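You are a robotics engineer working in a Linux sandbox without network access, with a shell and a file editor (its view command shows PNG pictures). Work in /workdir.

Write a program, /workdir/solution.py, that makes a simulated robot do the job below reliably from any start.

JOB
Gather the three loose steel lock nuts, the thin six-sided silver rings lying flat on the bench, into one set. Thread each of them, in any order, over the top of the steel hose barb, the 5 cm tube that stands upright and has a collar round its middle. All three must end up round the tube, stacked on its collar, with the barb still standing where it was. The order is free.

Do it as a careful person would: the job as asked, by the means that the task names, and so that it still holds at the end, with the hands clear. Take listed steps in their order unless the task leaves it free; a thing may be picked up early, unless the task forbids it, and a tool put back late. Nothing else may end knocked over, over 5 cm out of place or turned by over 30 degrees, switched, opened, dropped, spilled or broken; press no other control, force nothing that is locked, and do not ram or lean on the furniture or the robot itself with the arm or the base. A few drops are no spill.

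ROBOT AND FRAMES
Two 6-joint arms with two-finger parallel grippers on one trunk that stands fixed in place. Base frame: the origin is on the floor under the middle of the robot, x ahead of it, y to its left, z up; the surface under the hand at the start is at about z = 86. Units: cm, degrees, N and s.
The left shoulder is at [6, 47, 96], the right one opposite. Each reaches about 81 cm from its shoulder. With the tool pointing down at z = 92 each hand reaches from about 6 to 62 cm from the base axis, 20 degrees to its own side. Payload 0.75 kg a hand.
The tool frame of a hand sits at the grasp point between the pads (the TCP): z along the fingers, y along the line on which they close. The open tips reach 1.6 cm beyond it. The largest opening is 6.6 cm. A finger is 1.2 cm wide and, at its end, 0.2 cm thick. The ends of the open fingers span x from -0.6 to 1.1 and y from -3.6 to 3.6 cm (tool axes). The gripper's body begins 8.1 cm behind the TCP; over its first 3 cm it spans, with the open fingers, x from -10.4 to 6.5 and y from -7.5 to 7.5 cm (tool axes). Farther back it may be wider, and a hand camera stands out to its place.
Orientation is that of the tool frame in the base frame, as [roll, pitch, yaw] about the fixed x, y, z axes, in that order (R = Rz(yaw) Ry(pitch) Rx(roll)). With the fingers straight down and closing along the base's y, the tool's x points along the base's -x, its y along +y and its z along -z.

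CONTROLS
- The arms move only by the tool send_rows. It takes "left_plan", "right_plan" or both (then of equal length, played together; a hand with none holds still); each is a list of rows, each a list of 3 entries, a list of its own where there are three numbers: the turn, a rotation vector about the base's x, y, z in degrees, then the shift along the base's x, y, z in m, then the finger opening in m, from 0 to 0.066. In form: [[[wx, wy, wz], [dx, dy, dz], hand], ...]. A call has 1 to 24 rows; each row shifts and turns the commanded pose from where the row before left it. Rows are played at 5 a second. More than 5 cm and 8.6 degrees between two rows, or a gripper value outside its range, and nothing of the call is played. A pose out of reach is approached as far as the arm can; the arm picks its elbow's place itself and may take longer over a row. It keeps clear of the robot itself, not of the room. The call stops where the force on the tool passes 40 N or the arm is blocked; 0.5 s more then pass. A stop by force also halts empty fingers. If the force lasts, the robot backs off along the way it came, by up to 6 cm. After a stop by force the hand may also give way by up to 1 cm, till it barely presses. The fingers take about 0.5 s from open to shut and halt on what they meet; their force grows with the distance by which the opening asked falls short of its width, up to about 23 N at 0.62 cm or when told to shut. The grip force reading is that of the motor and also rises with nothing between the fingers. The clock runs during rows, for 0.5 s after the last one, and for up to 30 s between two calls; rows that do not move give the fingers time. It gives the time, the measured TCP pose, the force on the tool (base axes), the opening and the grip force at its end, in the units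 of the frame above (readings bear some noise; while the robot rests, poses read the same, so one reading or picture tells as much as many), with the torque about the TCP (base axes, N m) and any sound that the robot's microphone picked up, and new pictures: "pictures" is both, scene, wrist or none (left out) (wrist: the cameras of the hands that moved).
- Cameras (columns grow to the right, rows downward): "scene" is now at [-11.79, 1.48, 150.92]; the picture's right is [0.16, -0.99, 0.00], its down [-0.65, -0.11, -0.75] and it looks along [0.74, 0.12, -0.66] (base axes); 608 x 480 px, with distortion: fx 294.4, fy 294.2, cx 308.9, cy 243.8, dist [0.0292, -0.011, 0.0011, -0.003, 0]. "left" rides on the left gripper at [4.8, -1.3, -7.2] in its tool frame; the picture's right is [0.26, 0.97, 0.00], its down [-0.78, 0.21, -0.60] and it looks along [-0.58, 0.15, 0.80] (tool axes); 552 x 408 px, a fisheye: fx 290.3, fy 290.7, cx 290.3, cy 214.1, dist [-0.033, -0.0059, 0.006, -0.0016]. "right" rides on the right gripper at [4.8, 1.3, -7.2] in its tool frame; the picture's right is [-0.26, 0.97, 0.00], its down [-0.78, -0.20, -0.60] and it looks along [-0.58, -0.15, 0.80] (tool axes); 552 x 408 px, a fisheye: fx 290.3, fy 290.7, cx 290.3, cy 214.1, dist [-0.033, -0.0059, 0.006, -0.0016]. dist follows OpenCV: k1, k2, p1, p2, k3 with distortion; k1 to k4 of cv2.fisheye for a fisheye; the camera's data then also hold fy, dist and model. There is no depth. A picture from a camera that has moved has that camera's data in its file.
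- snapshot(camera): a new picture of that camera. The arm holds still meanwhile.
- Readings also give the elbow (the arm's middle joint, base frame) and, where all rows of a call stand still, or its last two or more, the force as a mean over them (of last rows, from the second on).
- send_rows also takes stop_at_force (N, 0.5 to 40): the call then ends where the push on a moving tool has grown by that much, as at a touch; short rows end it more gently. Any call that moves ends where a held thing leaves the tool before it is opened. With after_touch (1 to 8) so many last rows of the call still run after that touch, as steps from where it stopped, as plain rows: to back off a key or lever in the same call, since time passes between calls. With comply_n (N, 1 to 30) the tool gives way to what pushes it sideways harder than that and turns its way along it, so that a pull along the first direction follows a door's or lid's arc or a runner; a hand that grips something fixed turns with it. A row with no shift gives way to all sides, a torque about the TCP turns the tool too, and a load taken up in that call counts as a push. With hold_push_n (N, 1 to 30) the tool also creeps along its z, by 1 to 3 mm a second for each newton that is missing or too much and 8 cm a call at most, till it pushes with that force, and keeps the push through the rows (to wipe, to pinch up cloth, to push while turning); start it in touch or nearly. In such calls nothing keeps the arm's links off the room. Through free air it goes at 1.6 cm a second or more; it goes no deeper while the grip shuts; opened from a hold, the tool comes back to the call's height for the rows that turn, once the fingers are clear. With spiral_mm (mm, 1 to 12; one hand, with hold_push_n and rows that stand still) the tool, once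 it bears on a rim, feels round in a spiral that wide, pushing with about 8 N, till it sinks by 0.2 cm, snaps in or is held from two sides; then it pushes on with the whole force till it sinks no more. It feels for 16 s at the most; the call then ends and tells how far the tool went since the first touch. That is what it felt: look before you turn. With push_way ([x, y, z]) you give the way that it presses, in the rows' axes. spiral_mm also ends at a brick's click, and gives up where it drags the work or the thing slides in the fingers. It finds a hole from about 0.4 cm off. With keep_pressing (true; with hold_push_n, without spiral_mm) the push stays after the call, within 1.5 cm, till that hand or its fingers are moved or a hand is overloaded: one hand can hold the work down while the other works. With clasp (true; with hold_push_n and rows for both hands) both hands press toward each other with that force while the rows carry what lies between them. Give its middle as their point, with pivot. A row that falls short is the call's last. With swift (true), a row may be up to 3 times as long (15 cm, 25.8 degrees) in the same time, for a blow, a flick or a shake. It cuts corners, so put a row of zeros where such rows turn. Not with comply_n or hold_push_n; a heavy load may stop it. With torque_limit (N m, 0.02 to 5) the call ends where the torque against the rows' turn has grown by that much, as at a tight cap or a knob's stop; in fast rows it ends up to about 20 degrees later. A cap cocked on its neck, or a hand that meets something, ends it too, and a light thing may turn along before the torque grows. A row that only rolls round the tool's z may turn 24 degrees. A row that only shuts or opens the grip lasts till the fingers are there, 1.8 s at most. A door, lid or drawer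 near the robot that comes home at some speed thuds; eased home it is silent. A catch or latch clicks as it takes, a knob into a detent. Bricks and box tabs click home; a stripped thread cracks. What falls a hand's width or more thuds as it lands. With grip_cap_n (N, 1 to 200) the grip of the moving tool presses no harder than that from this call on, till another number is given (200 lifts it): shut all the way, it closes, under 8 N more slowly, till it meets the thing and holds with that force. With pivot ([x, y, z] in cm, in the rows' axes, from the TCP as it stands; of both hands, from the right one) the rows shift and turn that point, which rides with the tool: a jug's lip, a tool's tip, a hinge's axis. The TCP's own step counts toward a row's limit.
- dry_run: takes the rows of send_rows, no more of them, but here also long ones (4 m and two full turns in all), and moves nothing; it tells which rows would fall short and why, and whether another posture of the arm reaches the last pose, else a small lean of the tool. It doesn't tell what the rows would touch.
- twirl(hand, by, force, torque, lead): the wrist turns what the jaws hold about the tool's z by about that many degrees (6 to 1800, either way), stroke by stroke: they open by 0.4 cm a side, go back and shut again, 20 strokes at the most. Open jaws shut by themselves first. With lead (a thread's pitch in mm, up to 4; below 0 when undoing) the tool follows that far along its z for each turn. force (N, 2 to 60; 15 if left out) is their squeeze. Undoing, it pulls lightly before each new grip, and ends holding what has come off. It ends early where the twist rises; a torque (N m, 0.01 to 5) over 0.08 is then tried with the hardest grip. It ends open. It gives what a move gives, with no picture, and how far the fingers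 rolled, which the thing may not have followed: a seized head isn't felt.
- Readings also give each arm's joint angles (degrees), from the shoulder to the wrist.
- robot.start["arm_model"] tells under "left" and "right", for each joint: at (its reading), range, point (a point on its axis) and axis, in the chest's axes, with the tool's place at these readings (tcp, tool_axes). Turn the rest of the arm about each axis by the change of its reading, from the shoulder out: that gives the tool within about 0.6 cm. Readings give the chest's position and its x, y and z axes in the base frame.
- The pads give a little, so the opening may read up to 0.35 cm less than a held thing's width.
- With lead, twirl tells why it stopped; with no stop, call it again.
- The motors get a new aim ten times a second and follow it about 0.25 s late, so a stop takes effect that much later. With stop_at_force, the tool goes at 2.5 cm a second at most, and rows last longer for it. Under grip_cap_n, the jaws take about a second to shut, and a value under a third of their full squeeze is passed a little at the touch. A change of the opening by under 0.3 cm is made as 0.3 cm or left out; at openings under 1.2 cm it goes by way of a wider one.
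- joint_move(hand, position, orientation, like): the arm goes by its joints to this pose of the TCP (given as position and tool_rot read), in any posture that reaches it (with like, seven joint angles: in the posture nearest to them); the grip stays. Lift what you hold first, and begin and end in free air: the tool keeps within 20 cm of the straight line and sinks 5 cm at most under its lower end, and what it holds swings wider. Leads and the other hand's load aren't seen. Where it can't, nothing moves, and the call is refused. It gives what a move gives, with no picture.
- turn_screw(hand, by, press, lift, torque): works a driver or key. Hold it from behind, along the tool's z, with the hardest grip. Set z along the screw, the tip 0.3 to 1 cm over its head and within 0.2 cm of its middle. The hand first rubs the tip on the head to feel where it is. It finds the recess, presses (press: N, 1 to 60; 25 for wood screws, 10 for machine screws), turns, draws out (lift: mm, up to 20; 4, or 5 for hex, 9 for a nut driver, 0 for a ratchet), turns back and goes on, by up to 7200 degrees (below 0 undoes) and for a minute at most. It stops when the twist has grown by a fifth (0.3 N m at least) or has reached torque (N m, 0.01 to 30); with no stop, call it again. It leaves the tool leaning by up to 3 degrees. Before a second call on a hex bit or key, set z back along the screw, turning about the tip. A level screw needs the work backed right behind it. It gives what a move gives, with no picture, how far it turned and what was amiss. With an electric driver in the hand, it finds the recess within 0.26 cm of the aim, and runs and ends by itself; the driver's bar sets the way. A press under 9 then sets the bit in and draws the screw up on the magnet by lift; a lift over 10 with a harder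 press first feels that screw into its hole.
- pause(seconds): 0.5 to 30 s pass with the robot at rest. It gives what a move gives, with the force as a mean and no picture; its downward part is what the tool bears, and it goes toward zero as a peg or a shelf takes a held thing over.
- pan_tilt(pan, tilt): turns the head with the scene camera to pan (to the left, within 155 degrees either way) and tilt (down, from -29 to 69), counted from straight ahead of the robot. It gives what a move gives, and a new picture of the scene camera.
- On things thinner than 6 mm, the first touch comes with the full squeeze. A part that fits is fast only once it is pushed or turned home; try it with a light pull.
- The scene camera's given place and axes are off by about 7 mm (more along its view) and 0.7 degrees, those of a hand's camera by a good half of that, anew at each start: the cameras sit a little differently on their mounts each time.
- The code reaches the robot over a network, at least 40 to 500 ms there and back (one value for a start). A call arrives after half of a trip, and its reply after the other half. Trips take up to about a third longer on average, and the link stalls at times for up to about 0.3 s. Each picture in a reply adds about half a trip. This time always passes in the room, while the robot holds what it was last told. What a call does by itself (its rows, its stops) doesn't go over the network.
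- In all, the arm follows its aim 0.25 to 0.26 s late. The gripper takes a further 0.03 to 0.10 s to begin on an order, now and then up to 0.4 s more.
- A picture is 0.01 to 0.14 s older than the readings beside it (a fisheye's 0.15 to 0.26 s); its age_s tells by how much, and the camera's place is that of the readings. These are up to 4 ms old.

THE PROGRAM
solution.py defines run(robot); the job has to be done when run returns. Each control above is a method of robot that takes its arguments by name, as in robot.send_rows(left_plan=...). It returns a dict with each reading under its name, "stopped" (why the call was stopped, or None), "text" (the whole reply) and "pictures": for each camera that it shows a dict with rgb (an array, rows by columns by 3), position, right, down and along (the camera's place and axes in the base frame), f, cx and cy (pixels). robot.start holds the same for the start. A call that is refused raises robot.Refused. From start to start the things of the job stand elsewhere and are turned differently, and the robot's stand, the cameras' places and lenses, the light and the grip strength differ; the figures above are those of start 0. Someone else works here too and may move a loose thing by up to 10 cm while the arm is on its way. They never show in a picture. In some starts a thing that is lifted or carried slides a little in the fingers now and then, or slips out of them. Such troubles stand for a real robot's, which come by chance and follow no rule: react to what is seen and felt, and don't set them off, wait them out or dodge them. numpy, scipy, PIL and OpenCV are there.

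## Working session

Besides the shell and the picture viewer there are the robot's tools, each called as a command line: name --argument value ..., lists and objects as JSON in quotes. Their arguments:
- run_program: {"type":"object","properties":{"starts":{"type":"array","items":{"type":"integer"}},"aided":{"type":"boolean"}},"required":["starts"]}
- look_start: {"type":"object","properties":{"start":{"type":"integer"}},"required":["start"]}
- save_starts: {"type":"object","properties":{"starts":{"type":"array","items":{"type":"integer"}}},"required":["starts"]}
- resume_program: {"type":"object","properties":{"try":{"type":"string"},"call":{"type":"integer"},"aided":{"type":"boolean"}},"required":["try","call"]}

Start 0 reads:
t: 0.0
left_position: [32.65, 13.83, 105.73]
left_tool_rot: [179.4, -0.4, 179.9]
left_ft_force: [-0.8, 0.4, -1.7]
left_wrist_torque: [-0.05, 0.0, -0.02]
left_width: 6.6
left_finger_force: 0.1
left_joint angles: [51.2, 13.7, 0.0, 72.6, 0.0, 94.5, 51.1]
left_elbow: [14.1, 37.02, 123.7]
right_position: [34.01, -9.87, 101.79]
right_tool_rot: [-179.4, -0.4, 180.0]
right_ft_force: [-0.5, -0.5, 0.3]
right_wrist_torque: [0.03, 0.04, 0.0]
right_width: 6.6
right_finger_force: 0.0
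right_joint angles: [53.0, 22.0, 0.0, 67.6, 0.0, 91.2, 52.9]
right_elbow: [16.11, -33.61, 121.6]
chest position: [-0.02, 0.01, 96.01]
chest axes: [[1.0, -0.0002, 0.0], [0.0002, 1.0, 0.0], [0.0, 0.0, 1.0]]
head pan, tilt: [9.4, 41.2]
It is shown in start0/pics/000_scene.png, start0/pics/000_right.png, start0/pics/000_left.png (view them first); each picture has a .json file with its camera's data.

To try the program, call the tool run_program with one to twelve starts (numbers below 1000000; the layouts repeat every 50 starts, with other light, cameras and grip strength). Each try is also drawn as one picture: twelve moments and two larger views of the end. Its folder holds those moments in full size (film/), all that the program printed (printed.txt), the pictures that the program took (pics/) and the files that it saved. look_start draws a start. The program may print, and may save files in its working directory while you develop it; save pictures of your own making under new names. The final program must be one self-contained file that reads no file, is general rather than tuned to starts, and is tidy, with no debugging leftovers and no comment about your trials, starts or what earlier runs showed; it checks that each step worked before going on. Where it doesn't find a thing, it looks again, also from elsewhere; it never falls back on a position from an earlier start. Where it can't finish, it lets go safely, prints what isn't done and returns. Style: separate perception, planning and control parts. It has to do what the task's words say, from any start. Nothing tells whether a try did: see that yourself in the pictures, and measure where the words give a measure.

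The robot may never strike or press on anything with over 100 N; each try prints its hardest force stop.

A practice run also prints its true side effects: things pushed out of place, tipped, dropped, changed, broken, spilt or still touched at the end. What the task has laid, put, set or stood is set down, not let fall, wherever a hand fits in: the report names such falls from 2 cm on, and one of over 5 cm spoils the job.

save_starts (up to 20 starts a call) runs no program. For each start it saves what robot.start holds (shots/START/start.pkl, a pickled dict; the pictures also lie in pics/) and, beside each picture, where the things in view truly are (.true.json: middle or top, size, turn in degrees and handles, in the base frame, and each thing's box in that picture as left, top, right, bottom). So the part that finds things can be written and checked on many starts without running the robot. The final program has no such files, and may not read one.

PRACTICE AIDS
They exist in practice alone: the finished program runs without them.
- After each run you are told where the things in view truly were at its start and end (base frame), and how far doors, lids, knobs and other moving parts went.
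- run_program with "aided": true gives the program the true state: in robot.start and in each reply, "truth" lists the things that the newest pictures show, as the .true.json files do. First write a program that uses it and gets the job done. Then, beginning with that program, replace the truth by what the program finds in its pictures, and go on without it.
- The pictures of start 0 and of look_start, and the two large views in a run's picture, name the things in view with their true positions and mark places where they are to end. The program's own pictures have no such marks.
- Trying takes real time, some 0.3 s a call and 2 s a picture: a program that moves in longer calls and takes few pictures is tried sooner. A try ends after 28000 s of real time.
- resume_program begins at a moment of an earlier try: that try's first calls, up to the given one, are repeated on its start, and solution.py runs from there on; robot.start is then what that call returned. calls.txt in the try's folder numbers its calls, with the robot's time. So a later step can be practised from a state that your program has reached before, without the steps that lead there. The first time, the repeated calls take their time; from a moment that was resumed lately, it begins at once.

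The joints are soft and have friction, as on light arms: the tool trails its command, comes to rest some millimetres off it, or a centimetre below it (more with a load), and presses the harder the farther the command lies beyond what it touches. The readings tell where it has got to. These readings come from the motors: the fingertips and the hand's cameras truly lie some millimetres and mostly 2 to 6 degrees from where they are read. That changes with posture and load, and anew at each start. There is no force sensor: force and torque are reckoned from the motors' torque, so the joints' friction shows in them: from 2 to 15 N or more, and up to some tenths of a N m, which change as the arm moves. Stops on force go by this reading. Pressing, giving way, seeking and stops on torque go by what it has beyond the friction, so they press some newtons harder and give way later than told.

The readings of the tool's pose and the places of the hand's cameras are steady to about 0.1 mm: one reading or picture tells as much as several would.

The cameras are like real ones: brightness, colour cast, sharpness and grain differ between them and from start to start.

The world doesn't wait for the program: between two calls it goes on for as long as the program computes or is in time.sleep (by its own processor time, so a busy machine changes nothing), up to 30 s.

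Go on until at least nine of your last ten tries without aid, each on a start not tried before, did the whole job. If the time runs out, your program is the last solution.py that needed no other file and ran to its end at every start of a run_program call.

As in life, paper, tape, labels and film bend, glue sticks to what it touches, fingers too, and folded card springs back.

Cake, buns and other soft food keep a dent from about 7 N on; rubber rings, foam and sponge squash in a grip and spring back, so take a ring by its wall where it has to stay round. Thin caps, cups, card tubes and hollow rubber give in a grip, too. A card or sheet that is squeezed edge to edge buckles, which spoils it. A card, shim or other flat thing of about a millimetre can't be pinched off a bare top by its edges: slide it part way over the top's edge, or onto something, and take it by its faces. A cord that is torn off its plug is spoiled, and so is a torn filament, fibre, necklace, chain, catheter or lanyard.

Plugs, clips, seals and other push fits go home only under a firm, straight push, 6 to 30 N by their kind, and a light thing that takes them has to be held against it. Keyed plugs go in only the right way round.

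```bash
cd /workdir; ls -laR . | head -50; cat start0/pics/*.json; nproc; free -g; python3 -c "import cv2, numpy, scipy, sys; print(cv2.__version__, numpy.__version__, scipy.__version__, sys.version)"
```

```text
.:
total 16
drwxr-xr-x  4 agent agent 4096 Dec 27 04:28 .
drwxr-xr-x 22 root  root  4096 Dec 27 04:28 ..
drwxr-xr-x  2 agent agent 4096 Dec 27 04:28 pics
drwxr-xr-x  3 agent agent 4096 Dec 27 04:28 start0

./pics:
total 8
drwxr-xr-x 2 agent agent 4096 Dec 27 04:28 .
drwxr-xr-x 4 agent agent 4096 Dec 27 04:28 ..

./start0:
total 12
drwxr-xr-x 3 agent agent 4096 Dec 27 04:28 .
drwxr-xr-x 4 agent agent 4096 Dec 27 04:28 ..
drwxr-xr-x 2 agent agent 4096 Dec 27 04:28 pics

./start0/pics:
total 976
drwxr-xr-x 2 agent agent   4096 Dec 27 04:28 .
drwxr-xr-x 3 agent agent   4096 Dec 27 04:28 ..
-rw-r--r-- 1 agent agent    272 Jan  1  1970 000_left.json
-rw-r--r-- 1 agent agent 299191 Jan  1  1970 000_left.png
-rw-r--r-- 1 agent agent    273 Jan  1  1970 000_right.json
-rw-r--r-- 1 agent agent 296265 Jan  1  1970 000_right.png
-rw-r--r-- 1 agent agent    273 Jan  1  1970 000_scene.json
-rw-r--r-- 1 agent agent 375917 Jan  1  1970 000_scene.png
{"position": [27.92, 12.52, 113.06], "right": [-0.2551, 0.9669, 0.0114], "down": [0.7791, 0.1985, 0.5947], "along": [0.5727, 0.1607, -0.8039], "f": 290.3, "cx": 290.3, "cy": 214.1, "fy": 290.7, "dist": [-0.033, -0.0059, 0.006, -0.0016], "model": "fisheye", "age_s": 0.173}{"position": [29.23, -8.62, 109.06], "right": [0.2544, 0.967, -0.0122], "down": [0.7794, -0.1975, 0.5945], "along": [0.5725, -0.1608, -0.8041], "f": 290.3, "cx": 290.3, "cy": 214.1, "fy": 290.7, "dist": [-0.033, -0.0059, 0.006, -0.0016], "model": "fisheye", "age_s": 0.204}{"position": [-11.79, 1.48, 150.92], "right": [0.1633, -0.9866, 0.0], "down": [-0.6494, -0.1075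, -0.7528], "along": [0.7427, 0.1229, -0.6582], "f": 294.4, "cx": 308.9, "cy": 243.8, "fy": 294.2, "dist": [0.0292, -0.011, 0.0011, -0.003, 0], "model": "radial", "age_s": 0.036}2
               total        used        free      shared  buff/cache   available
Mem:               3           0           3           0           0           3
Swap:              0           0           0
4.12.0 2.3.5 1.16.1 3.13.15 (main, Aug  5 2026, 12:25:43) [GCC 15.3.0]
```

View /workdir/start0/pics/000_scene.png

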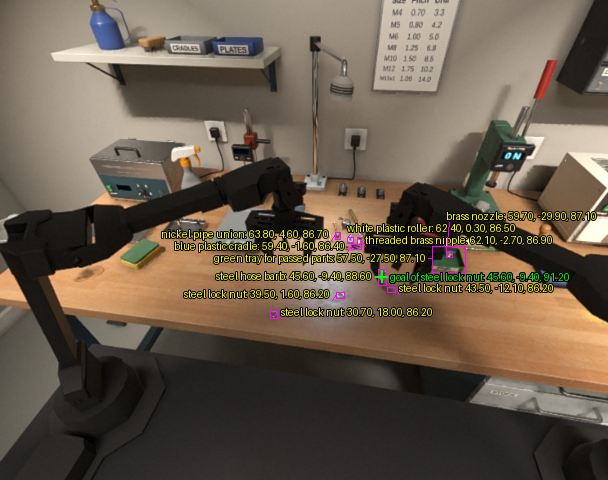

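View /workdir/start0/pics/000_right.png

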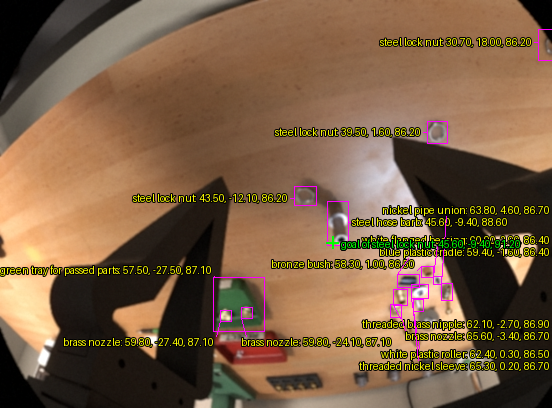

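View /workdir/start0/pics/000_left.png

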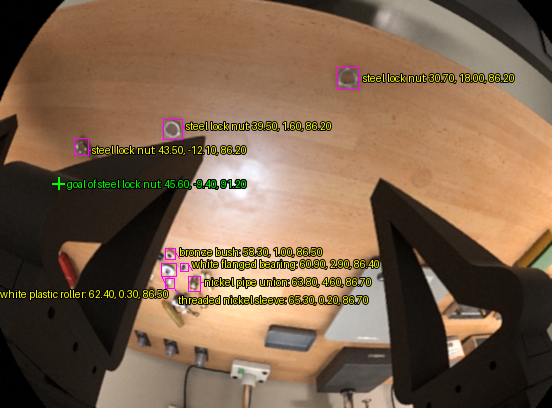

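save_starts --starts '[0,1,2,3,4,5,6,7,8,9,10,11,12,13,14,15,16,17,18,19]'

```text
shots/0: start.pkl, pics/000_scene.true.json, pics/000_right.true.json, pics/000_left.true.json
shots/1: start.pkl, pics/000_scene.true.json, pics/000_right.true.json, pics/000_left.true.json
shots/2: start.pkl, pics/000_scene.true.json, pics/000_right.true.json, pics/000_left.true.json
shots/3: start.pkl, pics/000_scene.true.json, pics/000_right.true.json, pics/000_left.true.json
shots/4: start.pkl, pics/000_scene.true.json, pics/000_right.true.json, pics/000_left.true.json
shots/5: start.pkl, pics/000_scene.true.json, pics/000_right.true.json, pics/000_left.true.json
shots/6: start.pkl, pics/000_scene.true.json, pics/000_right.true.json, pics/000_left.true.json
shots/7: start.pkl, pics/000_scene.true.json, pics/000_right.true.json, pics/000_left.true.json
shots/8: start.pkl, pics/000_scene.true.json, pics/000_right.true.json, pics/000_left.true.json
shots/9: start.pkl, pics/000_scene.true.json, pics/000_right.true.json, pics/000_left.true.json
shots/10: start.pkl, pics/000_scene.true.json, pics/000_right.true.json, pics/000_left.true.json
shots/11: start.pkl, pics/000_scene.true.json, pics/000_right.true.json, pics/000_left.true.json
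shots/12: start.pkl, pics/000_scene.true.json, pics/000_right.true.json, pics/000_left.true.json
shots/13: start.pkl, pics/000_scene.true.json, pics/000_right.true.json, pics/000_left.true.json
shots/14: start.pkl, pics/000_scene.true.json, pics/000_right.true.json, pics/000_left.true.json
shots/15: start.pkl, pics/000_scene.true.json, pics/000_right.true.json, pics/000_left.true.json
shots/16: start.pkl, pics/000_scene.true.json, pics/000_right.true.json, pics/000_left.true.json
shots/17: start.pkl, pics/000_scene.true.json, pics/000_right.true.json, pics/000_left.true.json
shots/18: start.pkl, pics/000_scene.true.json, pics/000_right.true.json, pics/000_left.true.json
shots/19: start.pkl, pics/000_scene.true.json, pics/000_right.true.json, pics/000_left.true.json
```

```bash
cd /workdir; ls -la shots/0 shots/0/pics; cat shots/0/pics/000_scene.true.json; echo; cat shots/0/pics/000_right.true.json; echo; python3 -c "
import pickle
s=pickle.load(open('shots/0/start.pkl','rb'))
for k,v in s.items():
    if k=='pictures':
        for c,p in v.items():
            print(c,{a:(b if a!='rgb' else b.shape) for a,b in p.items()})
    else: print(k,':',v)
"
```

```text
shots/0:
total 2192
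drwxr-xr-x  3 agent agent    4096 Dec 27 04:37 .
drwxr-xr-x 22 agent agent    4096 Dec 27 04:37 ..
drwxr-xr-x  2 agent agent    4096 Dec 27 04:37 pics
-rw-r--r--  1 agent agent 2231814 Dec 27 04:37 start.pkl

shots/0/pics:
total 968
drwxr-xr-x 2 agent agent   4096 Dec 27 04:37 .
drwxr-xr-x 3 agent agent   4096 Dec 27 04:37 ..
-rw-r--r-- 1 agent agent    272 Jan  1  1970 000_left.json
-rw-r--r-- 1 agent agent 295285 Jan  1  1970 000_left.png
-rw-r--r-- 1 agent agent   2474 Jan  1  1970 000_left.true.json
-rw-r--r-- 1 agent agent    273 Jan  1  1970 000_right.json
-rw-r--r-- 1 agent agent 282029 Jan  1  1970 000_right.png
-rw-r--r-- 1 agent agent   2679 Jan  1  1970 000_right.true.json
-rw-r--r-- 1 agent agent    273 Jan  1  1970 000_scene.json
-rw-r--r-- 1 agent agent 376368 Jan  1  1970 000_scene.png
-rw-r--r-- 1 agent agent   2536 Jan  1  1970 000_scene.true.json
{"time_s": 0.0, "things": [{"name": "steel lock nut", "centre": [30.7, 18.0, 86.2], "size": [2.1, 1.8, 0.4], "yaw": 82.0, "tilt": 0, "foot_top_z": [86.0, 86.4], "box": [270, 310, 277, 318]}, {"name": "steel hose barb", "centre": [45.6, -9.4, 88.6], "size": [1.8, 1.8, 5.1], "yaw": -124.0, "tilt": 0, "foot_top_z": [86.0, 91.1], "box": [378, 269, 386, 285]}, {"name": "steel lock nut", "centre": [43.5, -12.1, 86.2], "size": [2.1, 1.8, 0.4], "yaw": 152.0, "tilt": 0, "foot_top_z": [86.0, 86.4], "box": [387, 287, 395, 292]}, {"name": "steel lock nut", "centre": [39.5, 1.6, 86.2], "size": [2.1, 1.8, 0.4], "yaw": -170.0, "tilt": 0, "foot_top_z": [86.0, 86.4], "box": [336, 292, 344, 298]}, {"name": "bronze bush", "centre": [58.3, 1.0, 86.5], "size": [1.2, 1.2, 1.0], "yaw": -90.0, "tilt": 0, "foot_top_z": [86.0, 87.0]}, {"name": "blue plastic cradle", "centre": [59.4, -1.6, 86.4], "size": [2.8, 1.2, 0.7], "yaw": -113.0, "tilt":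 0, "foot_top_z": [86.0, 86.7], "box": [351, 244, 361, 249]}, {"name": "threaded brass nipple", "centre": [62.1, -2.7, 86.9], "size": [1.7, 1.5, 1.8], "yaw": 178.0, "tilt": 0, "foot_top_z": [86.0, 87.8], "box": [357, 237, 361, 244]}, {"name": "brass nozzle", "centre": [59.8, -24.1, 87.1], "size": [1.7, 1.5, 1.5], "yaw": 164.0, "tilt": 0, "foot_top_z": [86.4, 87.9]}, {"name": "green tray for passed parts", "centre": [57.5, -27.5, 87.1], "size": [11.0, 8.5, 2.2], "yaw": -90.0, "tilt": 0, "foot_top_z": [86.0, 88.2], "box": [432, 246, 465, 272]}, {"name": "white flanged bearing", "centre": [60.9, 2.9, 86.4], "size": [1.2, 1.2, 0.8], "yaw": -90.0, "tilt": 0, "foot_top_z": [86.0, 86.8]}, {"name": "white plastic roller", "centre": [62.4, 0.3, 86.5], "size": [2.2, 2.2, 1.0], "yaw": -68.0, "tilt": 0, "foot_top_z": [86.0, 87.0], "box": [347, 237, 353, 243]}, {"name": "brass nozzle", "centre": [59.8, -27.4, 87.1], "size": [1.7, 1.5, 1.5], "yaw": -42.0, "tilt": 0, "foot_top_z": [86.4, 87.9]}, {"name": "brass nozzle", "centre": [65.6, -3.4, 86.7], "size": [1.7, 1.5, 1.5], "yaw": -171.0, "tilt": 0, "foot_top_z": [86.0, 87.5]}, {"name": "brass nozzle", "centre": [59.7, -29.9, 87.1], "size": [1.7, 1.5, 1.5], "yaw": 90.0, "tilt": 0, "foot_top_z": [86.4, 87.9], "box": [446, 251, 452, 257]}, {"name": "threaded nickel sleeve", "centre": [65.3, 0.2, 86.7], "size": [1.1, 1.0, 1.5], "yaw": -174.0, "tilt": 0, "foot_top_z": [86.0, 87.5]}, {"name": "nickel pipe union", "centre": [63.8, 4.6, 86.7], "size": [1.5, 1.7, 2.2], "yaw": 173.0, "tilt": 98, "foot_top_z": [85.9, 87.6], "box": [335, 232, 340, 239]}]}
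{"time_s": 0.0, "things": [{"name": "steel lock nut", "centre": [30.7, 18.0, 86.2], "size": [2.1, 1.8, 0.4], "yaw": 82.0, "tilt": 0, "foot_top_z": [86.0, 86.4], "box": [538, 29, 562, 60]}, {"name": "steel hose barb", "centre": [45.6, -9.4, 88.6], "size": [1.8, 1.8, 5.1], "yaw": -124.0, "tilt": 0, "foot_top_z": [86.0, 91.1], "box": [327, 201, 348, 245]}, {"name": "steel lock nut", "centre": [43.5, -12.1, 86.2], "size": [2.1, 1.8, 0.4], "yaw": 152.0, "tilt": 0, "foot_top_z": [86.0, 86.4], "box": [294, 186, 316, 205]}, {"name": "steel lock nut", "centre": [39.5, 1.6, 86.2], "size": [2.1, 1.8, 0.4], "yaw": -170.0, "tilt": 0, "foot_top_z": [86.0, 86.4], "box": [427, 121, 447, 143]}, {"name": "bronze bush", "centre": [58.3, 1.0, 86.5], "size": [1.2, 1.2, 1.0], "yaw": -90.0, "tilt": 0, "foot_top_z": [86.0, 87.0], "box": [421, 266, 433, 277]}, {"name": "blue plastic cradle", "centre": [59.4, -1.6, 86.4], "size": [2.8, 1.2, 0.7], "yaw": -113.0, "tilt": 0, "foot_top_z": [86.0, 86.7], "box": [397, 274, 419, 287]}, {"name": "threaded brass nipple", "centre": [62.1, -2.7, 86.9], "size": [1.7, 1.5, 1.8], "yaw": 178.0, "tilt": 0, "foot_top_z": [86.0, 87.8], "box": [393, 289, 407, 305]}, {"name": "brass nozzle", "centre": [59.8, -24.1, 87.1], "size": [1.7, 1.5, 1.5], "yaw": 164.0, "tilt": 0, "foot_top_z": [86.4, 87.9], "box": [241, 307, 252, 318]}, {"name": "green tray for passed parts", "centre": [57.5, -27.5, 87.1], "size": [11.0, 8.5, 2.2], "yaw": -90.0, "tilt": 0, "foot_top_z": [86.0, 88.2], "box": [213, 277, 264, 331]}, {"name": "white flanged bearing", "centre": [60.9, 2.9, 86.4], "size": [1.2, 1.2, 0.8], "yaw": -90.0, "tilt": 0, "foot_top_z": [86.0, 86.8], "box": [433, 276, 441, 284]}, {"name": "white plastic roller", "centre": [62.4, 0.3, 86.5], "size": [2.2, 2.2, 1.0], "yaw": -68.0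, "tilt": 0, "foot_top_z": [86.0, 87.0], "box": [411, 284, 428, 298]}, {"name": "brass nozzle", "centre": [59.8, -27.4, 87.1], "size": [1.7, 1.5, 1.5], "yaw": -42.0, "tilt": 0, "foot_top_z": [86.4, 87.9], "box": [220, 310, 231, 321]}, {"name": "brass nozzle", "centre": [65.6, -3.4, 86.7], "size": [1.7, 1.5, 1.5], "yaw": -171.0, "tilt": 0, "foot_top_z": [86.0, 87.5], "box": [390, 304, 401, 317]}, {"name": "brass nozzle", "centre": [59.7, -29.9, 87.1], "size": [1.7, 1.5, 1.5], "yaw": 90.0, "tilt": 0, "foot_top_z": [86.4, 87.9]}, {"name": "threaded nickel sleeve", "centre": [65.3, 0.2, 86.7], "size": [1.1, 1.0, 1.5], "yaw": -174.0, "tilt": 0, "foot_top_z": [86.0, 87.5], "box": [413, 299, 423, 311]}, {"name": "nickel pipe union", "centre": [63.8, 4.6, 86.7], "size": [1.5, 1.7, 2.2], "yaw": 173.0, "tilt": 98, "foot_top_z": [85.9, 87.6], "box": [441, 283, 452, 300]}]}
stopped : None
text : t: 0.0
left_position: [32.65, 13.83, 105.73]
left_tool_rot: [179.4, -0.4, 179.9]
left_ft_force: [-0.8, 0.4, -1.7]
left_wrist_torque: [-0.05, 0.0, -0.02]
left_width: 6.6
left_finger_force: 0.1
left_joint angles: [51.2, 13.7, 0.0, 72.6, 0.0, 94.5, 51.1]
left_elbow: [14.1, 37.02, 123.7]
right_position: [34.01, -9.87, 101.79]
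right_tool_rot: [-179.4, -0.4, 180.0]
right_ft_force: [-0.5, -0.5, 0.3]
right_wrist_torque: [0.03, 0.04, 0.0]
right_width: 6.6
right_finger_force: 0.0
right_joint angles: [53.0, 22.0, 0.0, 67.6, 0.0, 91.2, 52.9]
right_elbow: [16.11, -33.61, 121.6]
chest position: [-0.02, 0.01, 96.01]
chest axes: [[1.0, -0.0002, 0.0], [0.0002, 1.0, 0.0], [0.0, 0.0, 1.0]]
head pan, tilt: [9.4, 41.2]
t : 0.0
left_position : [32.65, 13.83, 105.73]
left_tool_rot : [179.4, -0.4, 179.9]
left_ft_force : [-0.8, 0.4, -1.7]
left_wrist_torque : [-0.05, 0.0, -0.02]
left_width : 6.6
left_finger_force : 0.1
left_joint angles : [51.2, 13.7, 0.0, 72.6, 0.0, 94.5, 51.1]
left_elbow : [14.1, 37.02, 123.7]
right_position : [34.01, -9.87, 101.79]
right_tool_rot : [-179.4, -0.4, 180.0]
right_ft_force : [-0.5, -0.5, 0.3]
right_wrist_torque : [0.03, 0.04, 0.0]
right_width : 6.6
right_finger_force : 0.0
right_joint angles : [53.0, 22.0, 0.0, 67.6, 0.0, 91.2, 52.9]
right_elbow : [16.11, -33.61, 121.6]
chest position : [-0.02, 0.01, 96.01]
chest axes : [[1.0, -0.0002, 0.0], [0.0002, 1.0, 0.0], [0.0, 0.0, 1.0]]
head pan, tilt : [9.4, 41.2]
scene {'position': array([-11.79,   1.48, 150.92]), 'right': array([ 0.1633, -0.9866,  0.    ]), 'down': array([-0.6494, -0.1075, -0.7528]), 'along': array([ 0.7427,  0.1229, -0.6582]), 'f': 294.4, 'cx': 308.9, 'cy': 243.8, 'fy': 294.2, 'dist': array([ 0.0292, -0.011 ,  0.0011, -0.003 ,  0.    ]), 'model': 'radial', 'age_s': 0.036, 'rgb': (480, 608, 3)}
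right {'position': array([ 29.23,  -8.62, 109.06]), 'right': array([ 0.2544,  0.967 , -0.0122]), 'down': array([ 0.7794, -0.1975,  0.5945]), 'along': array([ 0.5725, -0.1608, -0.8041]), 'f': 290.3, 'cx': 290.3, 'cy': 214.1, 'fy': 290.7, 'dist': array([-0.033 , -0.0059,  0.006 , -0.0016]), 'model': 'fisheye', 'age_s': 0.204, 'rgb': (408, 552, 3)}
left {'position': array([ 27.92,  12.52, 113.06]), 'right': array([-0.2551,  0.9669,  0.0114]), 'down': array([0.7791, 0.1985, 0.5947]), 'along': array([ 0.5727,  0.1607, -0.8039]), 'f': 290.3, 'cx': 290.3, 'cy': 214.1, 'fy': 290.7, 'dist': array([-0.033 , -0.0059,  0.006 , -0.0016]), 'model': 'fisheye', 'age_s': 0.173, 'rgb': (408, 552, 3)}
arm_model : {'left': {'at': [51.25, 13.68, 0.0, 72.57, -0.02, 94.51, 51.13], 'range': [[-175.0, 175.0], [-104.0, 70.0], [0.0, 0.0], [2.0, 178.0], [-175.0, 175.0], [-105.0, 126.0], [-175.0, 175.0]], 'point': [[6.0, 47.0, -4.8], [6.0, 47.0, 0.0], [6.0, 47.0, 0.0], [14.06, 36.96, 27.74], [26.56, 21.39, 29.05], [32.8, 13.61, 29.71], [32.72, 13.72, 19.23]], 'axis': [[0.0, 0.0, -1.0], [0.7798, 0.626, 0.0], [0.0, 0.0, 0.0], [0.7798, 0.626, 0.0], [-0.6246, 0.7782, -0.0655], [0.7798, 0.626, 0.0004], [0.0079, -0.0105, 0.9999]], 'slides': [False, False, False, False, False, False, False], 'tcp': [32.65, 13.82, 9.73], 'tool_axes': [[-1.0, 0.0012, 0.0071], [0.0013, 0.9999, 0.0105], [-0.0071, 0.0105, -0.9999]]}, 'right': {'at': [53.01, 22.03, 0.0, 67.6, 0.0, 91.16, 52.91], 'range': [[-175.0, 175.0], [-104.0, 70.0], [0.0, 0.0], [2.0, 178.0], [-175.0, 175.0], [-105.0, 126.0], [-175.0, 175.0]], 'point': [[6.0, -47.0, -4.81], [6.0, -47.0, 0.0], [6.0, -47.0, 0.0], [16.09, -33.6, 25.57], [28.13, -17.63, 25.7], [34.15, -9.64, 25.77], [34.06, -9.76, 15.29]], 'axis': [[0.0, 0.0, 1.0], [-0.7987, 0.6017, 0.0], [0.0,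 0.0, 0.0], [-0.7987, 0.6017, 0.0], [0.6017, 0.7987, 0.0064], [-0.7987, 0.6017, 0.0], [-0.0083, -0.0111, -0.9999]], 'slides': [False, False, False, False, False, False, False], 'tcp': [33.99, -9.86, 5.79], 'tool_axes': [[-1.0, -0.0008, 0.0076], [-0.0009, 0.9999, -0.0111], [-0.0075, -0.0111, -0.9999]]}}
```

save_starts --starts '[20,21,22,23,24,25,26,27,28,29]'

```text
shots/20: start.pkl, pics/000_scene.true.json, pics/000_right.true.json, pics/000_left.true.json
shots/21: start.pkl, pics/000_scene.true.json, pics/000_right.true.json, pics/000_left.true.json
shots/22: start.pkl, pics/000_scene.true.json, pics/000_right.true.json, pics/000_left.true.json
shots/23: start.pkl, pics/000_scene.true.json, pics/000_right.true.json, pics/000_left.true.json
shots/24: start.pkl, pics/000_scene.true.json, pics/000_right.true.json, pics/000_left.true.json
shots/25: start.pkl, pics/000_scene.true.json, pics/000_right.true.json, pics/000_left.true.json
shots/26: start.pkl, pics/000_scene.true.json, pics/000_right.true.json, pics/000_left.true.json
shots/27: start.pkl, pics/000_scene.true.json, pics/000_right.true.json, pics/000_left.true.json
shots/28: start.pkl, pics/000_scene.true.json, pics/000_right.true.json, pics/000_left.true.json
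shots/29: start.pkl, pics/000_scene.true.json, pics/000_right.true.json, pics/000_left.true.json
```

```bash
cd /workdir; cat > lay.py <<'E'
import pickle, json, numpy as np
for i in range(30):
    s=pickle.load(open(f'shots/{i}/start.pkl','rb'))
    th={}
    for c in ['scene','left','right']:
        for t in json.load(open(f'shots/{i}/pics/000_{c}.true.json'))['things']:
            th.setdefault((t['name'],tuple(t['centre'])),[t,[]])[1].append(c[0]+('*' if 'box' in t else ''))
    print(i,'L',s['left_position'],'R',s['right_position'],'head',s['head pan, tilt'],s['chest position'])
    for (n,c),(t,cs) in th.items():
        if 'lock nut' in n or 'barb' in n: print('    ',n,c,t['size'],t['yaw'],t['foot_top_z'],cs)
    o=[(n,c) for (n,c) in th if not('lock nut' in n or 'barb' in n)]
    print('     others:',len(o), 'min x',min(c[0] for n,c in o))
E
python3 lay.py
```

```text
0 L [32.65, 13.83, 105.73] R [34.01, -9.87, 101.79] head [9.4, 41.2] [-0.02, 0.01, 96.01]
     steel lock nut (30.7, 18.0, 86.2) [2.1, 1.8, 0.4] 82.0 [86.0, 86.4] ['s*', 'l*', 'r*']
     steel hose barb (45.6, -9.4, 88.6) [1.8, 1.8, 5.1] -124.0 [86.0, 91.1] ['s*', 'l', 'r*']
     steel lock nut (43.5, -12.1, 86.2) [2.1, 1.8, 0.4] 152.0 [86.0, 86.4] ['s*', 'l*', 'r*']
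     steel lock nut (39.5, 1.6, 86.2) [2.1, 1.8, 0.4] -170.0 [86.0, 86.4] ['s*', 'l*', 'r*']
     others: 12 min x 57.5
1 L [31.0, 17.21, 109.91] R [27.73, -8.54, 107.37] head [26.5, 52.5] [-0.0, -0.0, 96.01]
     steel lock nut (40.4, 16.6, 86.2) [2.1, 1.8, 0.4] -44.0 [86.0, 86.4] ['s', 'l*', 'r*']
     steel hose barb (39.5, -1.6, 88.6) [1.8, 1.8, 5.1] 124.0 [86.0, 91.1] ['s*', 'l*', 'r*']
     steel lock nut (25.8, -7.5, 86.2) [2.1, 1.8, 0.4] -97.0 [86.0, 86.4] ['s', 'l*', 'r*']
     steel lock nut (26.3, 18.4, 86.2) [2.1, 1.8, 0.4] -89.0 [86.0, 86.4] ['s', 'l*', 'r*']
     others: 12 min x 53.9
2 L [32.76, 13.52, 101.9] R [32.65, -13.69, 101.93] head [-18.4, 50.5] [-0.01, -0.0, 95.99]
     steel lock nut (49.6, 5.9, 86.2) [2.1, 1.8, 0.4] -7.0 [86.0, 86.4] ['s', 'l*', 'r']
     steel hose barb (29.2, 10.1, 88.6) [1.8, 1.8, 5.1] 18.0 [86.0, 91.1] ['s*', 'l*', 'r*']
     steel lock nut (32.1, -25.8, 86.2) [2.1, 1.8, 0.4] -123.0 [86.0, 86.4] ['s', 'l', 'r*']
     steel lock nut (21.3, 6.3, 86.2) [2.1, 1.8, 0.4] -18.0 [86.0, 86.4] ['s*', 'l*', 'r*']
     others: 12 min x 48.9
3 L [35.8, 21.62, 104.42] R [34.49, -8.05, 101.81] head [19.0, 56.5] [0.0, -0.02, 96.0]
     steel lock nut (36.1, 5.6, 86.2) [2.1, 1.8, 0.4] 98.0 [86.0, 86.4] ['s', 'l*', 'r*']
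     steel hose barb (23.7, -1.5, 88.6) [1.8, 1.8, 5.1] -10.0 [86.0, 91.1] ['s*', 'l*', 'r*']
     steel lock nut (27.6, -13.6, 86.2) [2.1, 1.8, 0.4] 161.0 [86.0, 86.4] ['s', 'l', 'r*']
     steel lock nut (33.7, 20.8, 86.2) [2.1, 1.8, 0.4] 6.0 [86.0, 86.4] ['s', 'l*', 'r*']
     others: 12 min x 48.9
4 L [32.73, 13.51, 101.89] R [34.08, -9.73, 101.81] head [-13.3, 53.8] [0.01, -0.02, 95.99]
     steel lock nut (38.8, 2.3, 86.2) [2.1, 1.8, 0.4] 78.0 [86.0, 86.4] ['s', 'l', 'r*']
     steel hose barb (42.4, 5.7, 88.6) [1.8, 1.8, 5.1] 15.0 [86.0, 91.1] ['s*', 'l*', 'r']
     steel lock nut (27.3, -15.1, 86.2) [2.1, 1.8, 0.4] 93.0 [86.0, 86.4] ['s*', 'l*', 'r*']
     steel lock nut (38.0, 13.4, 86.2) [2.1, 1.8, 0.4] -3.0 [86.0, 86.4] ['s*', 'l*', 'r*']
     others: 12 min x 53.9
5 L [34.9, 5.78, 101.73] R [34.33, -23.89, 104.97] head [8.1, 56.8] [0.01, -0.0, 96.01]
     steel lock nut (41.8, 1.7, 86.2) [2.1, 1.8, 0.4] 69.0 [86.0, 86.4] ['s', 'l*', 'r*']
     steel hose barb (39.6, -11.0, 88.6) [1.8, 1.8, 5.1] 104.0 [86.0, 91.1] ['s*', 'l*', 'r*']
     steel lock nut (40.4, -24.3, 86.2) [2.1, 1.8, 0.4] -134.0 [86.0, 86.4] ['s*', 'l*', 'r*']
     steel lock nut (37.6, 6.4, 86.2) [2.1, 1.8, 0.4] 95.0 [86.0, 86.4] ['s*', 'l*', 'r*']
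     others: 12 min x 57.5
6 L [32.47, 14.13, 101.93] R [27.4, -9.53, 106.39] head [-0.5, 56.0] [0.01, 0.02, 95.99]
     steel lock nut (32.1, -2.2, 86.2) [2.1, 1.8, 0.4] -119.0 [86.0, 86.4] ['s', 'l*', 'r*']
     steel hose barb (34.3, 6.4, 88.6) [1.8, 1.8, 5.1] -27.0 [86.0, 91.1] ['s*', 'l*', 'r*']
     steel lock nut (28.0, -6.4, 86.2) [2.1, 1.8, 0.4] -150.0 [86.0, 86.4] ['s', 'l*', 'r*']
     steel lock nut (23.1, 10.2, 86.2) [2.1, 1.8, 0.4] 82.0 [86.0, 86.4] ['s*', 'l*', 'r*']
     others: 12 min x 48.9
7 L [32.93, 13.1, 101.87] R [26.45, -11.96, 109.19] head [-20.3, 51.1] [0.01, -0.01, 96.0]
     steel lock nut (35.1, 14.8, 86.2) [2.1, 1.8, 0.4] 163.0 [86.0, 86.4] ['s', 'l*', 'r']
     steel hose barb (51.8, -4.8, 88.6) [1.8, 1.8, 5.1] 43.0 [86.0, 91.1] ['s*', 'l', 'r*']
     steel lock nut (28.7, -14.2, 86.2) [2.1, 1.8, 0.4] 118.0 [86.0, 86.4] ['s', 'l*', 'r*']
     steel lock nut (28.2, -1.8, 86.2) [2.1, 1.8, 0.4] 44.0 [86.0, 86.4] ['s', 'l*', 'r*']
     others: 12 min x 53.9
8 L [32.89, 13.19, 101.92] R [32.77, -13.31, 101.94] head [-8.2, 58.0] [0.01, 0.0, 95.99]
     steel lock nut (39.0, 12.0, 86.2) [2.1, 1.8, 0.4] -24.0 [86.0, 86.4] ['s*', 'l*', 'r*']
     steel hose barb (31.7, -8.0, 88.6) [1.8, 1.8, 5.1] 158.0 [86.0, 91.1] ['s*', 'l*', 'r*']
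     steel lock nut (30.6, -20.1, 86.2) [2.1, 1.8, 0.4] 100.0 [86.0, 86.4] ['s', 'l*', 'r*']
     steel lock nut (30.1, 13.5, 86.2) [2.1, 1.8, 0.4] 97.0 [86.0, 86.4] ['s*', 'l*', 'r*']
     others: 12 min x 53.9
9 L [29.44, 19.72, 110.37] R [34.38, -8.47, 101.81] head [15.2, 58.2] [0.0, -0.02, 96.01]
     steel lock nut (34.8, 31.8, 86.2) [2.1, 1.8, 0.4] -132.0 [86.0, 86.4] ['s*', 'l*', 'r']
     steel hose barb (22.5, -6.1, 88.6) [1.8, 1.8, 5.1] 133.0 [86.0, 91.1] ['s*', 'l*', 'r*']
     steel lock nut (40.9, -1.6, 86.2) [2.1, 1.8, 0.4] 137.0 [86.0, 86.4] ['s*', 'l*', 'r']
     steel lock nut (21.1, 4.8, 86.2) [2.1, 1.8, 0.4] -52.0 [86.0, 86.4] ['s*', 'l*', 'r*']
     others: 12 min x 48.9
10 L [28.48, 5.32, 104.53] R [30.78, -28.44, 114.34] head [-17.7, 56.2] [-0.0, 0.01, 96.02]
     steel lock nut (43.1, -2.1, 86.2) [2.1, 1.8, 0.4] -18.0 [86.0, 86.4] ['s', 'l*', 'r*']
     steel hose barb (32.1, -13.1, 88.6) [1.8, 1.8, 5.1] 28.0 [86.0, 91.1] ['s*', 'l*', 'r*']
     steel lock nut (32.7, -29.0, 86.2) [2.1, 1.8, 0.4] -82.0 [86.0, 86.4] ['s', 'l*', 'r*']
     steel lock nut (21.3, 8.7, 86.2) [2.1, 1.8, 0.4] 27.0 [86.0, 86.4] ['s*', 'l*', 'r*']
     others: 12 min x 48.9
11 L [28.6, 4.82, 106.61] R [34.9, -22.99, 108.45] head [8.2, 46.5] [0.01, 0.0, 96.0]
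     steel lock nut (29.3, 4.7, 86.2) [2.1, 1.8, 0.4] 47.0 [86.0, 86.4] ['s', 'l*', 'r*']
     steel hose barb (27.5, -9.7, 88.6) [1.8, 1.8, 5.1] 75.0 [86.0, 91.1] ['s*', 'l*', 'r*']
     steel lock nut (23.3, -19.9, 86.2) [2.1, 1.8, 0.4] -94.0 [86.0, 86.4] ['s*', 'l*', 'r*']
     steel lock nut (34.2, 7.9, 86.2) [2.1, 1.8, 0.4] 174.0 [86.0, 86.4] ['s', 'l*', 'r*']
     others: 12 min x 52.5
12 L [32.29, 14.57, 101.94] R [32.97, -12.88, 101.83] head [6.0, 63.4] [-0.0, -0.01, 96.0]
     steel lock nut (29.2, 1.5, 86.2) [2.1, 1.8, 0.4] -72.0 [86.0, 86.4] ['s*', 'l*', 'r*']
     steel hose barb (33.3, 13.0, 88.6) [1.8, 1.8, 5.1] -107.0 [86.0, 91.1] ['s*', 'l*', 'r*']
     steel lock nut (30.5, -16.1, 86.2) [2.1, 1.8, 0.4] 129.0 [86.0, 86.4] ['s', 'l*', 'r*']
     steel lock nut (23.1, 9.4, 86.2) [2.1, 1.8, 0.4] 123.0 [86.0, 86.4] ['s', 'l*', 'r*']
     others: 12 min x 52.5
13 L [30.7, 17.7, 109.14] R [28.3, -6.38, 108.9] head [23.6, 61.8] [-0.01, -0.01, 96.01]
     steel lock nut (28.8, 13.6, 86.2) [2.1, 1.8, 0.4] 151.0 [86.0, 86.4] ['s', 'l*', 'r*']
     steel hose barb (42.8, 0.9, 88.6) [1.8, 1.8, 5.1] 52.0 [86.0, 91.1] ['s*', 'l', 'r*']
     steel lock nut (28.0, -4.4, 86.2) [2.1, 1.8, 0.4] 115.0 [86.0, 86.4] ['s', 'l*', 'r*']
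     steel lock nut (24.3, 14.4, 86.2) [2.1, 1.8, 0.4] 46.0 [86.0, 86.4] ['s', 'l*', 'r*']
     others: 12 min x 48.9
14 L [39.11, 32.1, 104.49] R [28.96, -1.62, 103.85] head [16.7, 44.0] [-0.01, -0.02, 96.02]
     steel lock nut (37.1, 18.5, 86.2) [2.1, 1.8, 0.4] -114.0 [86.0, 86.4] ['s', 'l*', 'r*']
     steel hose barb (21.8, 3.1, 88.6) [1.8, 1.8, 5.1] 171.0 [86.0, 91.1] ['s*', 'l', 'r*']
     steel lock nut (46.5, -10.8, 86.2) [2.1, 1.8, 0.4] 11.0 [86.0, 86.4] ['s', 'l*', 'r*']
     steel lock nut (23.6, 22.8, 86.2) [2.1, 1.8, 0.4] -14.0 [86.0, 86.4] ['s', 'l*', 'r*']
     others: 12 min x 40.0
15 L [28.75, 20.75, 112.7] R [27.86, -7.98, 107.55] head [4.4, 57.5] [-0.01, -0.01, 96.0]
     steel lock nut (28.6, 14.2, 86.2) [2.1, 1.8, 0.4] 31.0 [86.0, 86.4] ['s', 'l*', 'r*']
     steel hose barb (24.9, -7.2, 88.6) [1.8, 1.8, 5.1] -76.0 [86.0, 91.1] ['s*', 'l*', 'r*']
     steel lock nut (32.4, 0.9, 86.2) [2.1, 1.8, 0.4] -84.0 [86.0, 86.4] ['s', 'l*', 'r*']
     steel lock nut (22.5, 15.3, 86.2) [2.1, 1.8, 0.4] -32.0 [86.0, 86.4] ['s', 'l*', 'r*']
     others: 12 min x 48.9
16 L [33.82, 10.6, 104.61] R [30.84, -17.37, 106.05] head [-19.3, 50.1] [-0.0, 0.01, 95.99]
     steel lock nut (43.2, 12.0, 86.2) [2.1, 1.8, 0.4] 137.0 [86.0, 86.4] ['s*', 'l*', 'r*']
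     steel hose barb (48.9, -4.1, 88.6) [1.8, 1.8, 5.1] 110.0 [86.0, 91.1] ['s*', 'l', 'r']
     steel lock nut (30.0, -18.9, 86.2) [2.1, 1.8, 0.4] -148.0 [86.0, 86.4] ['s*', 'l*', 'r*']
     steel lock nut (32.6, -5.6, 86.2) [2.1, 1.8, 0.4] -143.0 [86.0, 86.4] ['s*', 'l*', 'r*']
     others: 12 min x 53.9
17 L [34.7, 23.39, 108.74] R [33.93, -10.07, 104.58] head [16.3, 62.2] [0.0, -0.02, 96.01]
     steel lock nut (27.6, 1.2, 86.2) [2.1, 1.8, 0.4] 145.0 [86.0, 86.4] ['s*', 'l*', 'r*']
     steel hose barb (40.8, 6.9, 88.6) [1.8, 1.8, 5.1] 28.0 [86.0, 91.1] ['s*', 'l*', 'r*']
     steel lock nut (41.3, -2.6, 86.2) [2.1, 1.8, 0.4] -61.0 [86.0, 86.4] ['s*', 'l*', 'r*']
     steel lock nut (24.2, 9.3, 86.2) [2.1, 1.8, 0.4] 162.0 [86.0, 86.4] ['s*', 'l*', 'r*']
     others: 12 min x 48.9
18 L [33.69, 24.82, 108.56] R [28.59, -4.59, 106.48] head [15.2, 47.6] [-0.01, 0.02, 96.02]
     steel lock nut (32.6, 20.4, 86.2) [2.1, 1.8, 0.4] 34.0 [86.0, 86.4] ['s*', 'l*', 'r*']
     steel hose barb (39.8, -6.6, 88.6) [1.8, 1.8, 5.1] -89.0 [86.0, 91.1] ['s*', 'l*', 'r*']
     steel lock nut (43.0, -11.5, 86.2) [2.1, 1.8, 0.4] 150.0 [86.0, 86.4] ['s*', 'l*', 'r*']
     steel lock nut (36.8, 6.2, 86.2) [2.1, 1.8, 0.4] -106.0 [86.0, 86.4] ['s*', 'l*', 'r*']
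     others: 12 min x 48.9
19 L [41.04, 24.3, 101.98] R [27.86, -8.02, 108.93] head [12.4, 56.6] [0.02, 0.0, 96.02]
     steel lock nut (42.8, 25.6, 86.2) [2.1, 1.8, 0.4] 135.0 [86.0, 86.4] ['s', 'l*', 'r*']
     steel hose barb (36.7, -5.2, 88.6) [1.8, 1.8, 5.1] 11.0 [86.0, 91.1] ['s*', 'l*', 'r*']
     steel lock nut (25.2, -13.6, 86.2) [2.1, 1.8, 0.4] -66.0 [86.0, 86.4] ['s*', 'l', 'r*']
     steel lock nut (21.7, 17.5, 86.2) [2.1, 1.8, 0.4] -14.0 [86.0, 86.4] ['s*', 'l', 'r*']
     others: 12 min x 48.9
20 L [28.18, 21.53, 114.9] R [34.45, -8.19, 101.76] head [-3.8, 56.1] [-0.01, 0.01, 96.0]
     steel lock nut (45.1, 20.9, 86.2) [2.1, 1.8, 0.4] 59.0 [86.0, 86.4] ['s', 'l*', 'r']
     steel hose barb (44.3, -6.8, 88.6) [1.8, 1.8, 5.1] 87.0 [86.0, 91.1] ['s*', 'l*', 'r*']
     steel lock nut (31.0, -6.2, 86.2) [2.1, 1.8, 0.4] 132.0 [86.0, 86.4] ['s', 'l*', 'r*']
     steel lock nut (35.7, 16.8, 86.2) [2.1, 1.8, 0.4] -179.0 [86.0, 86.4] ['s', 'l*', 'r*']
     others: 12 min x 53.9
21 L [30.69, 17.8, 107.79] R [33.58, -11.26, 101.79] head [19.3, 59.6] [-0.0, 0.0, 96.01]
     steel lock nut (50.5, 13.1, 86.2) [2.1, 1.8, 0.4] -69.0 [86.0, 86.4] ['s', 'l*', 'r']
     steel hose barb (45.1, 7.1, 88.6) [1.8, 1.8, 5.1] -126.0 [86.0, 91.1] ['s*', 'l', 'r']
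     steel lock nut (33.8, -2.7, 86.2) [2.1, 1.8, 0.4] -35.0 [86.0, 86.4] ['s*', 'l*', 'r*']
     steel lock nut (28.2, 8.8, 86.2) [2.1, 1.8, 0.4] 171.0 [86.0, 86.4] ['s*', 'l*', 'r*']
     others: 12 min x 48.9
22 L [32.22, 14.73, 101.87] R [34.07, -9.54, 101.86] head [-1.0, 59.1] [-0.01, 0.01, 96.02]
     steel lock nut (27.8, 17.5, 86.2) [2.1, 1.8, 0.4] 16.0 [86.0, 86.4] ['s', 'l*', 'r*']
     steel hose barb (32.8, -13.7, 88.6) [1.8, 1.8, 5.1] -127.0 [86.0, 91.1] ['s*', 'l*', 'r*']
     steel lock nut (28.9, -12.7, 86.2) [2.1, 1.8, 0.4] -152.0 [86.0, 86.4] ['s', 'l*', 'r*']
     steel lock nut (21.7, -0.9, 86.2) [2.1, 1.8, 0.4] -97.0 [86.0, 86.4] ['s', 'l*', 'r*']
     others: 12 min x 48.9
23 L [26.91, 10.96, 109.26] R [27.24, -9.99, 107.01] head [-24.2, 54.4] [-0.0, -0.01, 96.0]
     steel lock nut (41.1, 4.8, 86.2) [2.1, 1.8, 0.4] -150.0 [86.0, 86.4] ['s', 'l*', 'r']
     steel hose barb (33.2, 3.1, 88.6) [1.8, 1.8, 5.1] 92.0 [86.0, 91.1] ['s*', 'l*', 'r*']
     steel lock nut (32.3, -13.2, 86.2) [2.1, 1.8, 0.4] 173.0 [86.0, 86.4] ['s', 'l*', 'r*']
     steel lock nut (25.6, 6.0, 86.2) [2.1, 1.8, 0.4] 46.0 [86.0, 86.4] ['s', 'l*', 'r*']
     others: 12 min x 48.9
24 L [35.15, 22.73, 105.58] R [28.68, -4.15, 108.49] head [-1.7, 57.8] [0.0, -0.0, 95.99]
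     steel lock nut (40.5, 16.6, 86.2) [2.1, 1.8, 0.4] 22.0 [86.0, 86.4] ['s', 'l*', 'r*']
     steel hose barb (41.7, -0.1, 88.6) [1.8, 1.8, 5.1] 33.0 [86.0, 91.1] ['s*', 'l*', 'r*']
     steel lock nut (35.0, -9.8, 86.2) [2.1, 1.8, 0.4] 168.0 [86.0, 86.4] ['s', 'l*', 'r*']
     steel lock nut (30.2, 21.3, 86.2) [2.1, 1.8, 0.4] -58.0 [86.0, 86.4] ['s', 'l*', 'r*']
     others: 12 min x 48.9
25 L [35.06, 22.89, 108.44] R [34.37, -8.46, 101.84] head [5.2, 56.2] [-0.02, 0.0, 95.99]
     steel lock nut (50.1, 13.7, 86.2) [2.1, 1.8, 0.4] -115.0 [86.0, 86.4] ['s', 'l*', 'r']
     steel hose barb (43.6, 17.4, 88.6) [1.8, 1.8, 5.1] -5.0 [86.0, 91.1] ['s*', 'l*', 'r*']
     steel lock nut (36.7, -0.3, 86.2) [2.1, 1.8, 0.4] -36.0 [86.0, 86.4] ['s*', 'l*', 'r*']
     steel lock nut (27.3, 9.4, 86.2) [2.1, 1.8, 0.4] -52.0 [86.0, 86.4] ['s*', 'l*', 'r*']
     others: 12 min x 53.9
26 L [31.4, 16.38, 110.03] R [33.71, -10.82, 101.91] head [6.2, 45.5] [-0.01, -0.0, 95.99]
     steel lock nut (52.9, 8.0, 86.2) [2.1, 1.8, 0.4] 13.0 [86.0, 86.4] ['s', 'l*', 'r']
     steel hose barb (39.6, -11.5, 88.6) [1.8, 1.8, 5.1] 150.0 [86.0, 91.1] ['s*', 'l*', 'r*']
     steel lock nut (29.3, -4.9, 86.2) [2.1, 1.8, 0.4] 79.0 [86.0, 86.4] ['s*', 'l*', 'r*']
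     steel lock nut (40.5, 18.2, 86.2) [2.1, 1.8, 0.4] -29.0 [86.0, 86.4] ['s', 'l*', 'r*']
     others: 12 min x 53.9
27 L [31.97, 15.19, 106.45] R [32.89, -13.11, 104.2] head [-19.1, 52.6] [0.0, 0.02, 95.99]
     steel lock nut (31.1, 11.5, 86.2) [2.1, 1.8, 0.4] 73.0 [86.0, 86.4] ['s', 'l*', 'r*']
     steel hose barb (27.2, 9.7, 88.6) [1.8, 1.8, 5.1] 132.0 [86.0, 91.1] ['s*', 'l*', 'r*']
     steel lock nut (36.6, -20.6, 86.2) [2.1, 1.8, 0.4] -57.0 [86.0, 86.4] ['s', 'l*', 'r*']
     steel lock nut (23.5, 16.7, 86.2) [2.1, 1.8, 0.4] 12.0 [86.0, 86.4] ['s*', 'l*', 'r']
     others: 12 min x 48.9
28 L [33.16, 71.01, 100.79] R [32.43, -14.17, 105.63] head [9.7, 60.2] [-0.0, 0.0, 96.0]
     steel lock nut (46.1, 17.3, 86.2) [2.1, 1.8, 0.4] 49.0 [86.0, 86.4] ['s', 'l', 'r*']
     steel hose barb (22.7, 6.0, 88.6) [1.8, 1.8, 5.1] 67.0 [86.0, 91.1] ['s*', 'l', 'r*']
     steel lock nut (41.9, -16.9, 86.2) [2.1, 1.8, 0.4] 7.0 [86.0, 86.4] ['s', 'l', 'r*']
     steel lock nut (26.8, -9.7, 86.2) [2.1, 1.8, 0.4] 39.0 [86.0, 86.4] ['s', 'l', 'r*']
     others: 12 min x 34.0
29 L [42.39, 38.59, 105.05] R [28.92, -1.73, 106.43] head [19.3, 40.9] [-0.02, 0.01, 95.98]
     steel lock nut (39.0, 8.1, 86.2) [2.1, 1.8, 0.4] 101.0 [86.0, 86.4] ['s', 'l*', 'r']
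     steel hose barb (41.6, 12.7, 88.6) [1.8, 1.8, 5.1] -161.0 [86.0, 91.1] ['s*', 'l*', 'r']
     steel lock nut (38.1, -1.3, 86.2) [2.1, 1.8, 0.4] 173.0 [86.0, 86.4] ['s', 'l', 'r*']
     steel lock nut (38.8, 18.2, 86.2) [2.1, 1.8, 0.4] -77.0 [86.0, 86.4] ['s', 'l*', 'r*']
     others: 12 min x 40.0
```

```bash
cd /workdir; cat > mont.py <<'E'
import sys, cv2, numpy as np
def mont(files, out, cols=3, scale=1.0, labels=True):
    ims=[cv2.imread(f) for f in files]
    h=max(i.shape[0] for i in ims); w=max(i.shape[1] for i in ims)
    rows=(len(ims)+cols-1)//cols
    M=np.zeros((rows*h,cols*w,3),np.uint8)
    for k,i in enumerate(ims):
        r,c=divmod(k,cols); M[r*h:r*h+i.shape[0],c*w:c*w+i.shape[1]]=i
        if labels: cv2.putText(M,files[k][-34:],(c*w+4,r*h+14),0,0.45,(0,255,255),1)
    if scale!=1: M=cv2.resize(M,None,fx=scale,fy=scale,interpolation=cv2.INTER_AREA if scale<1 else cv2.INTER_CUBIC)
    cv2.imwrite(out,M)
if __name__=='__main__':
    mont(sys.argv[4:],sys.argv[1],int(sys.argv[2]),float(sys.argv[3]))
E
mkdir -p v; python3 mont.py v/a.png 3 1 $(for i in 2 14 28; do echo shots/$i/pics/000_{scene,left,right}.png; done)
```

```text
(no output)
```

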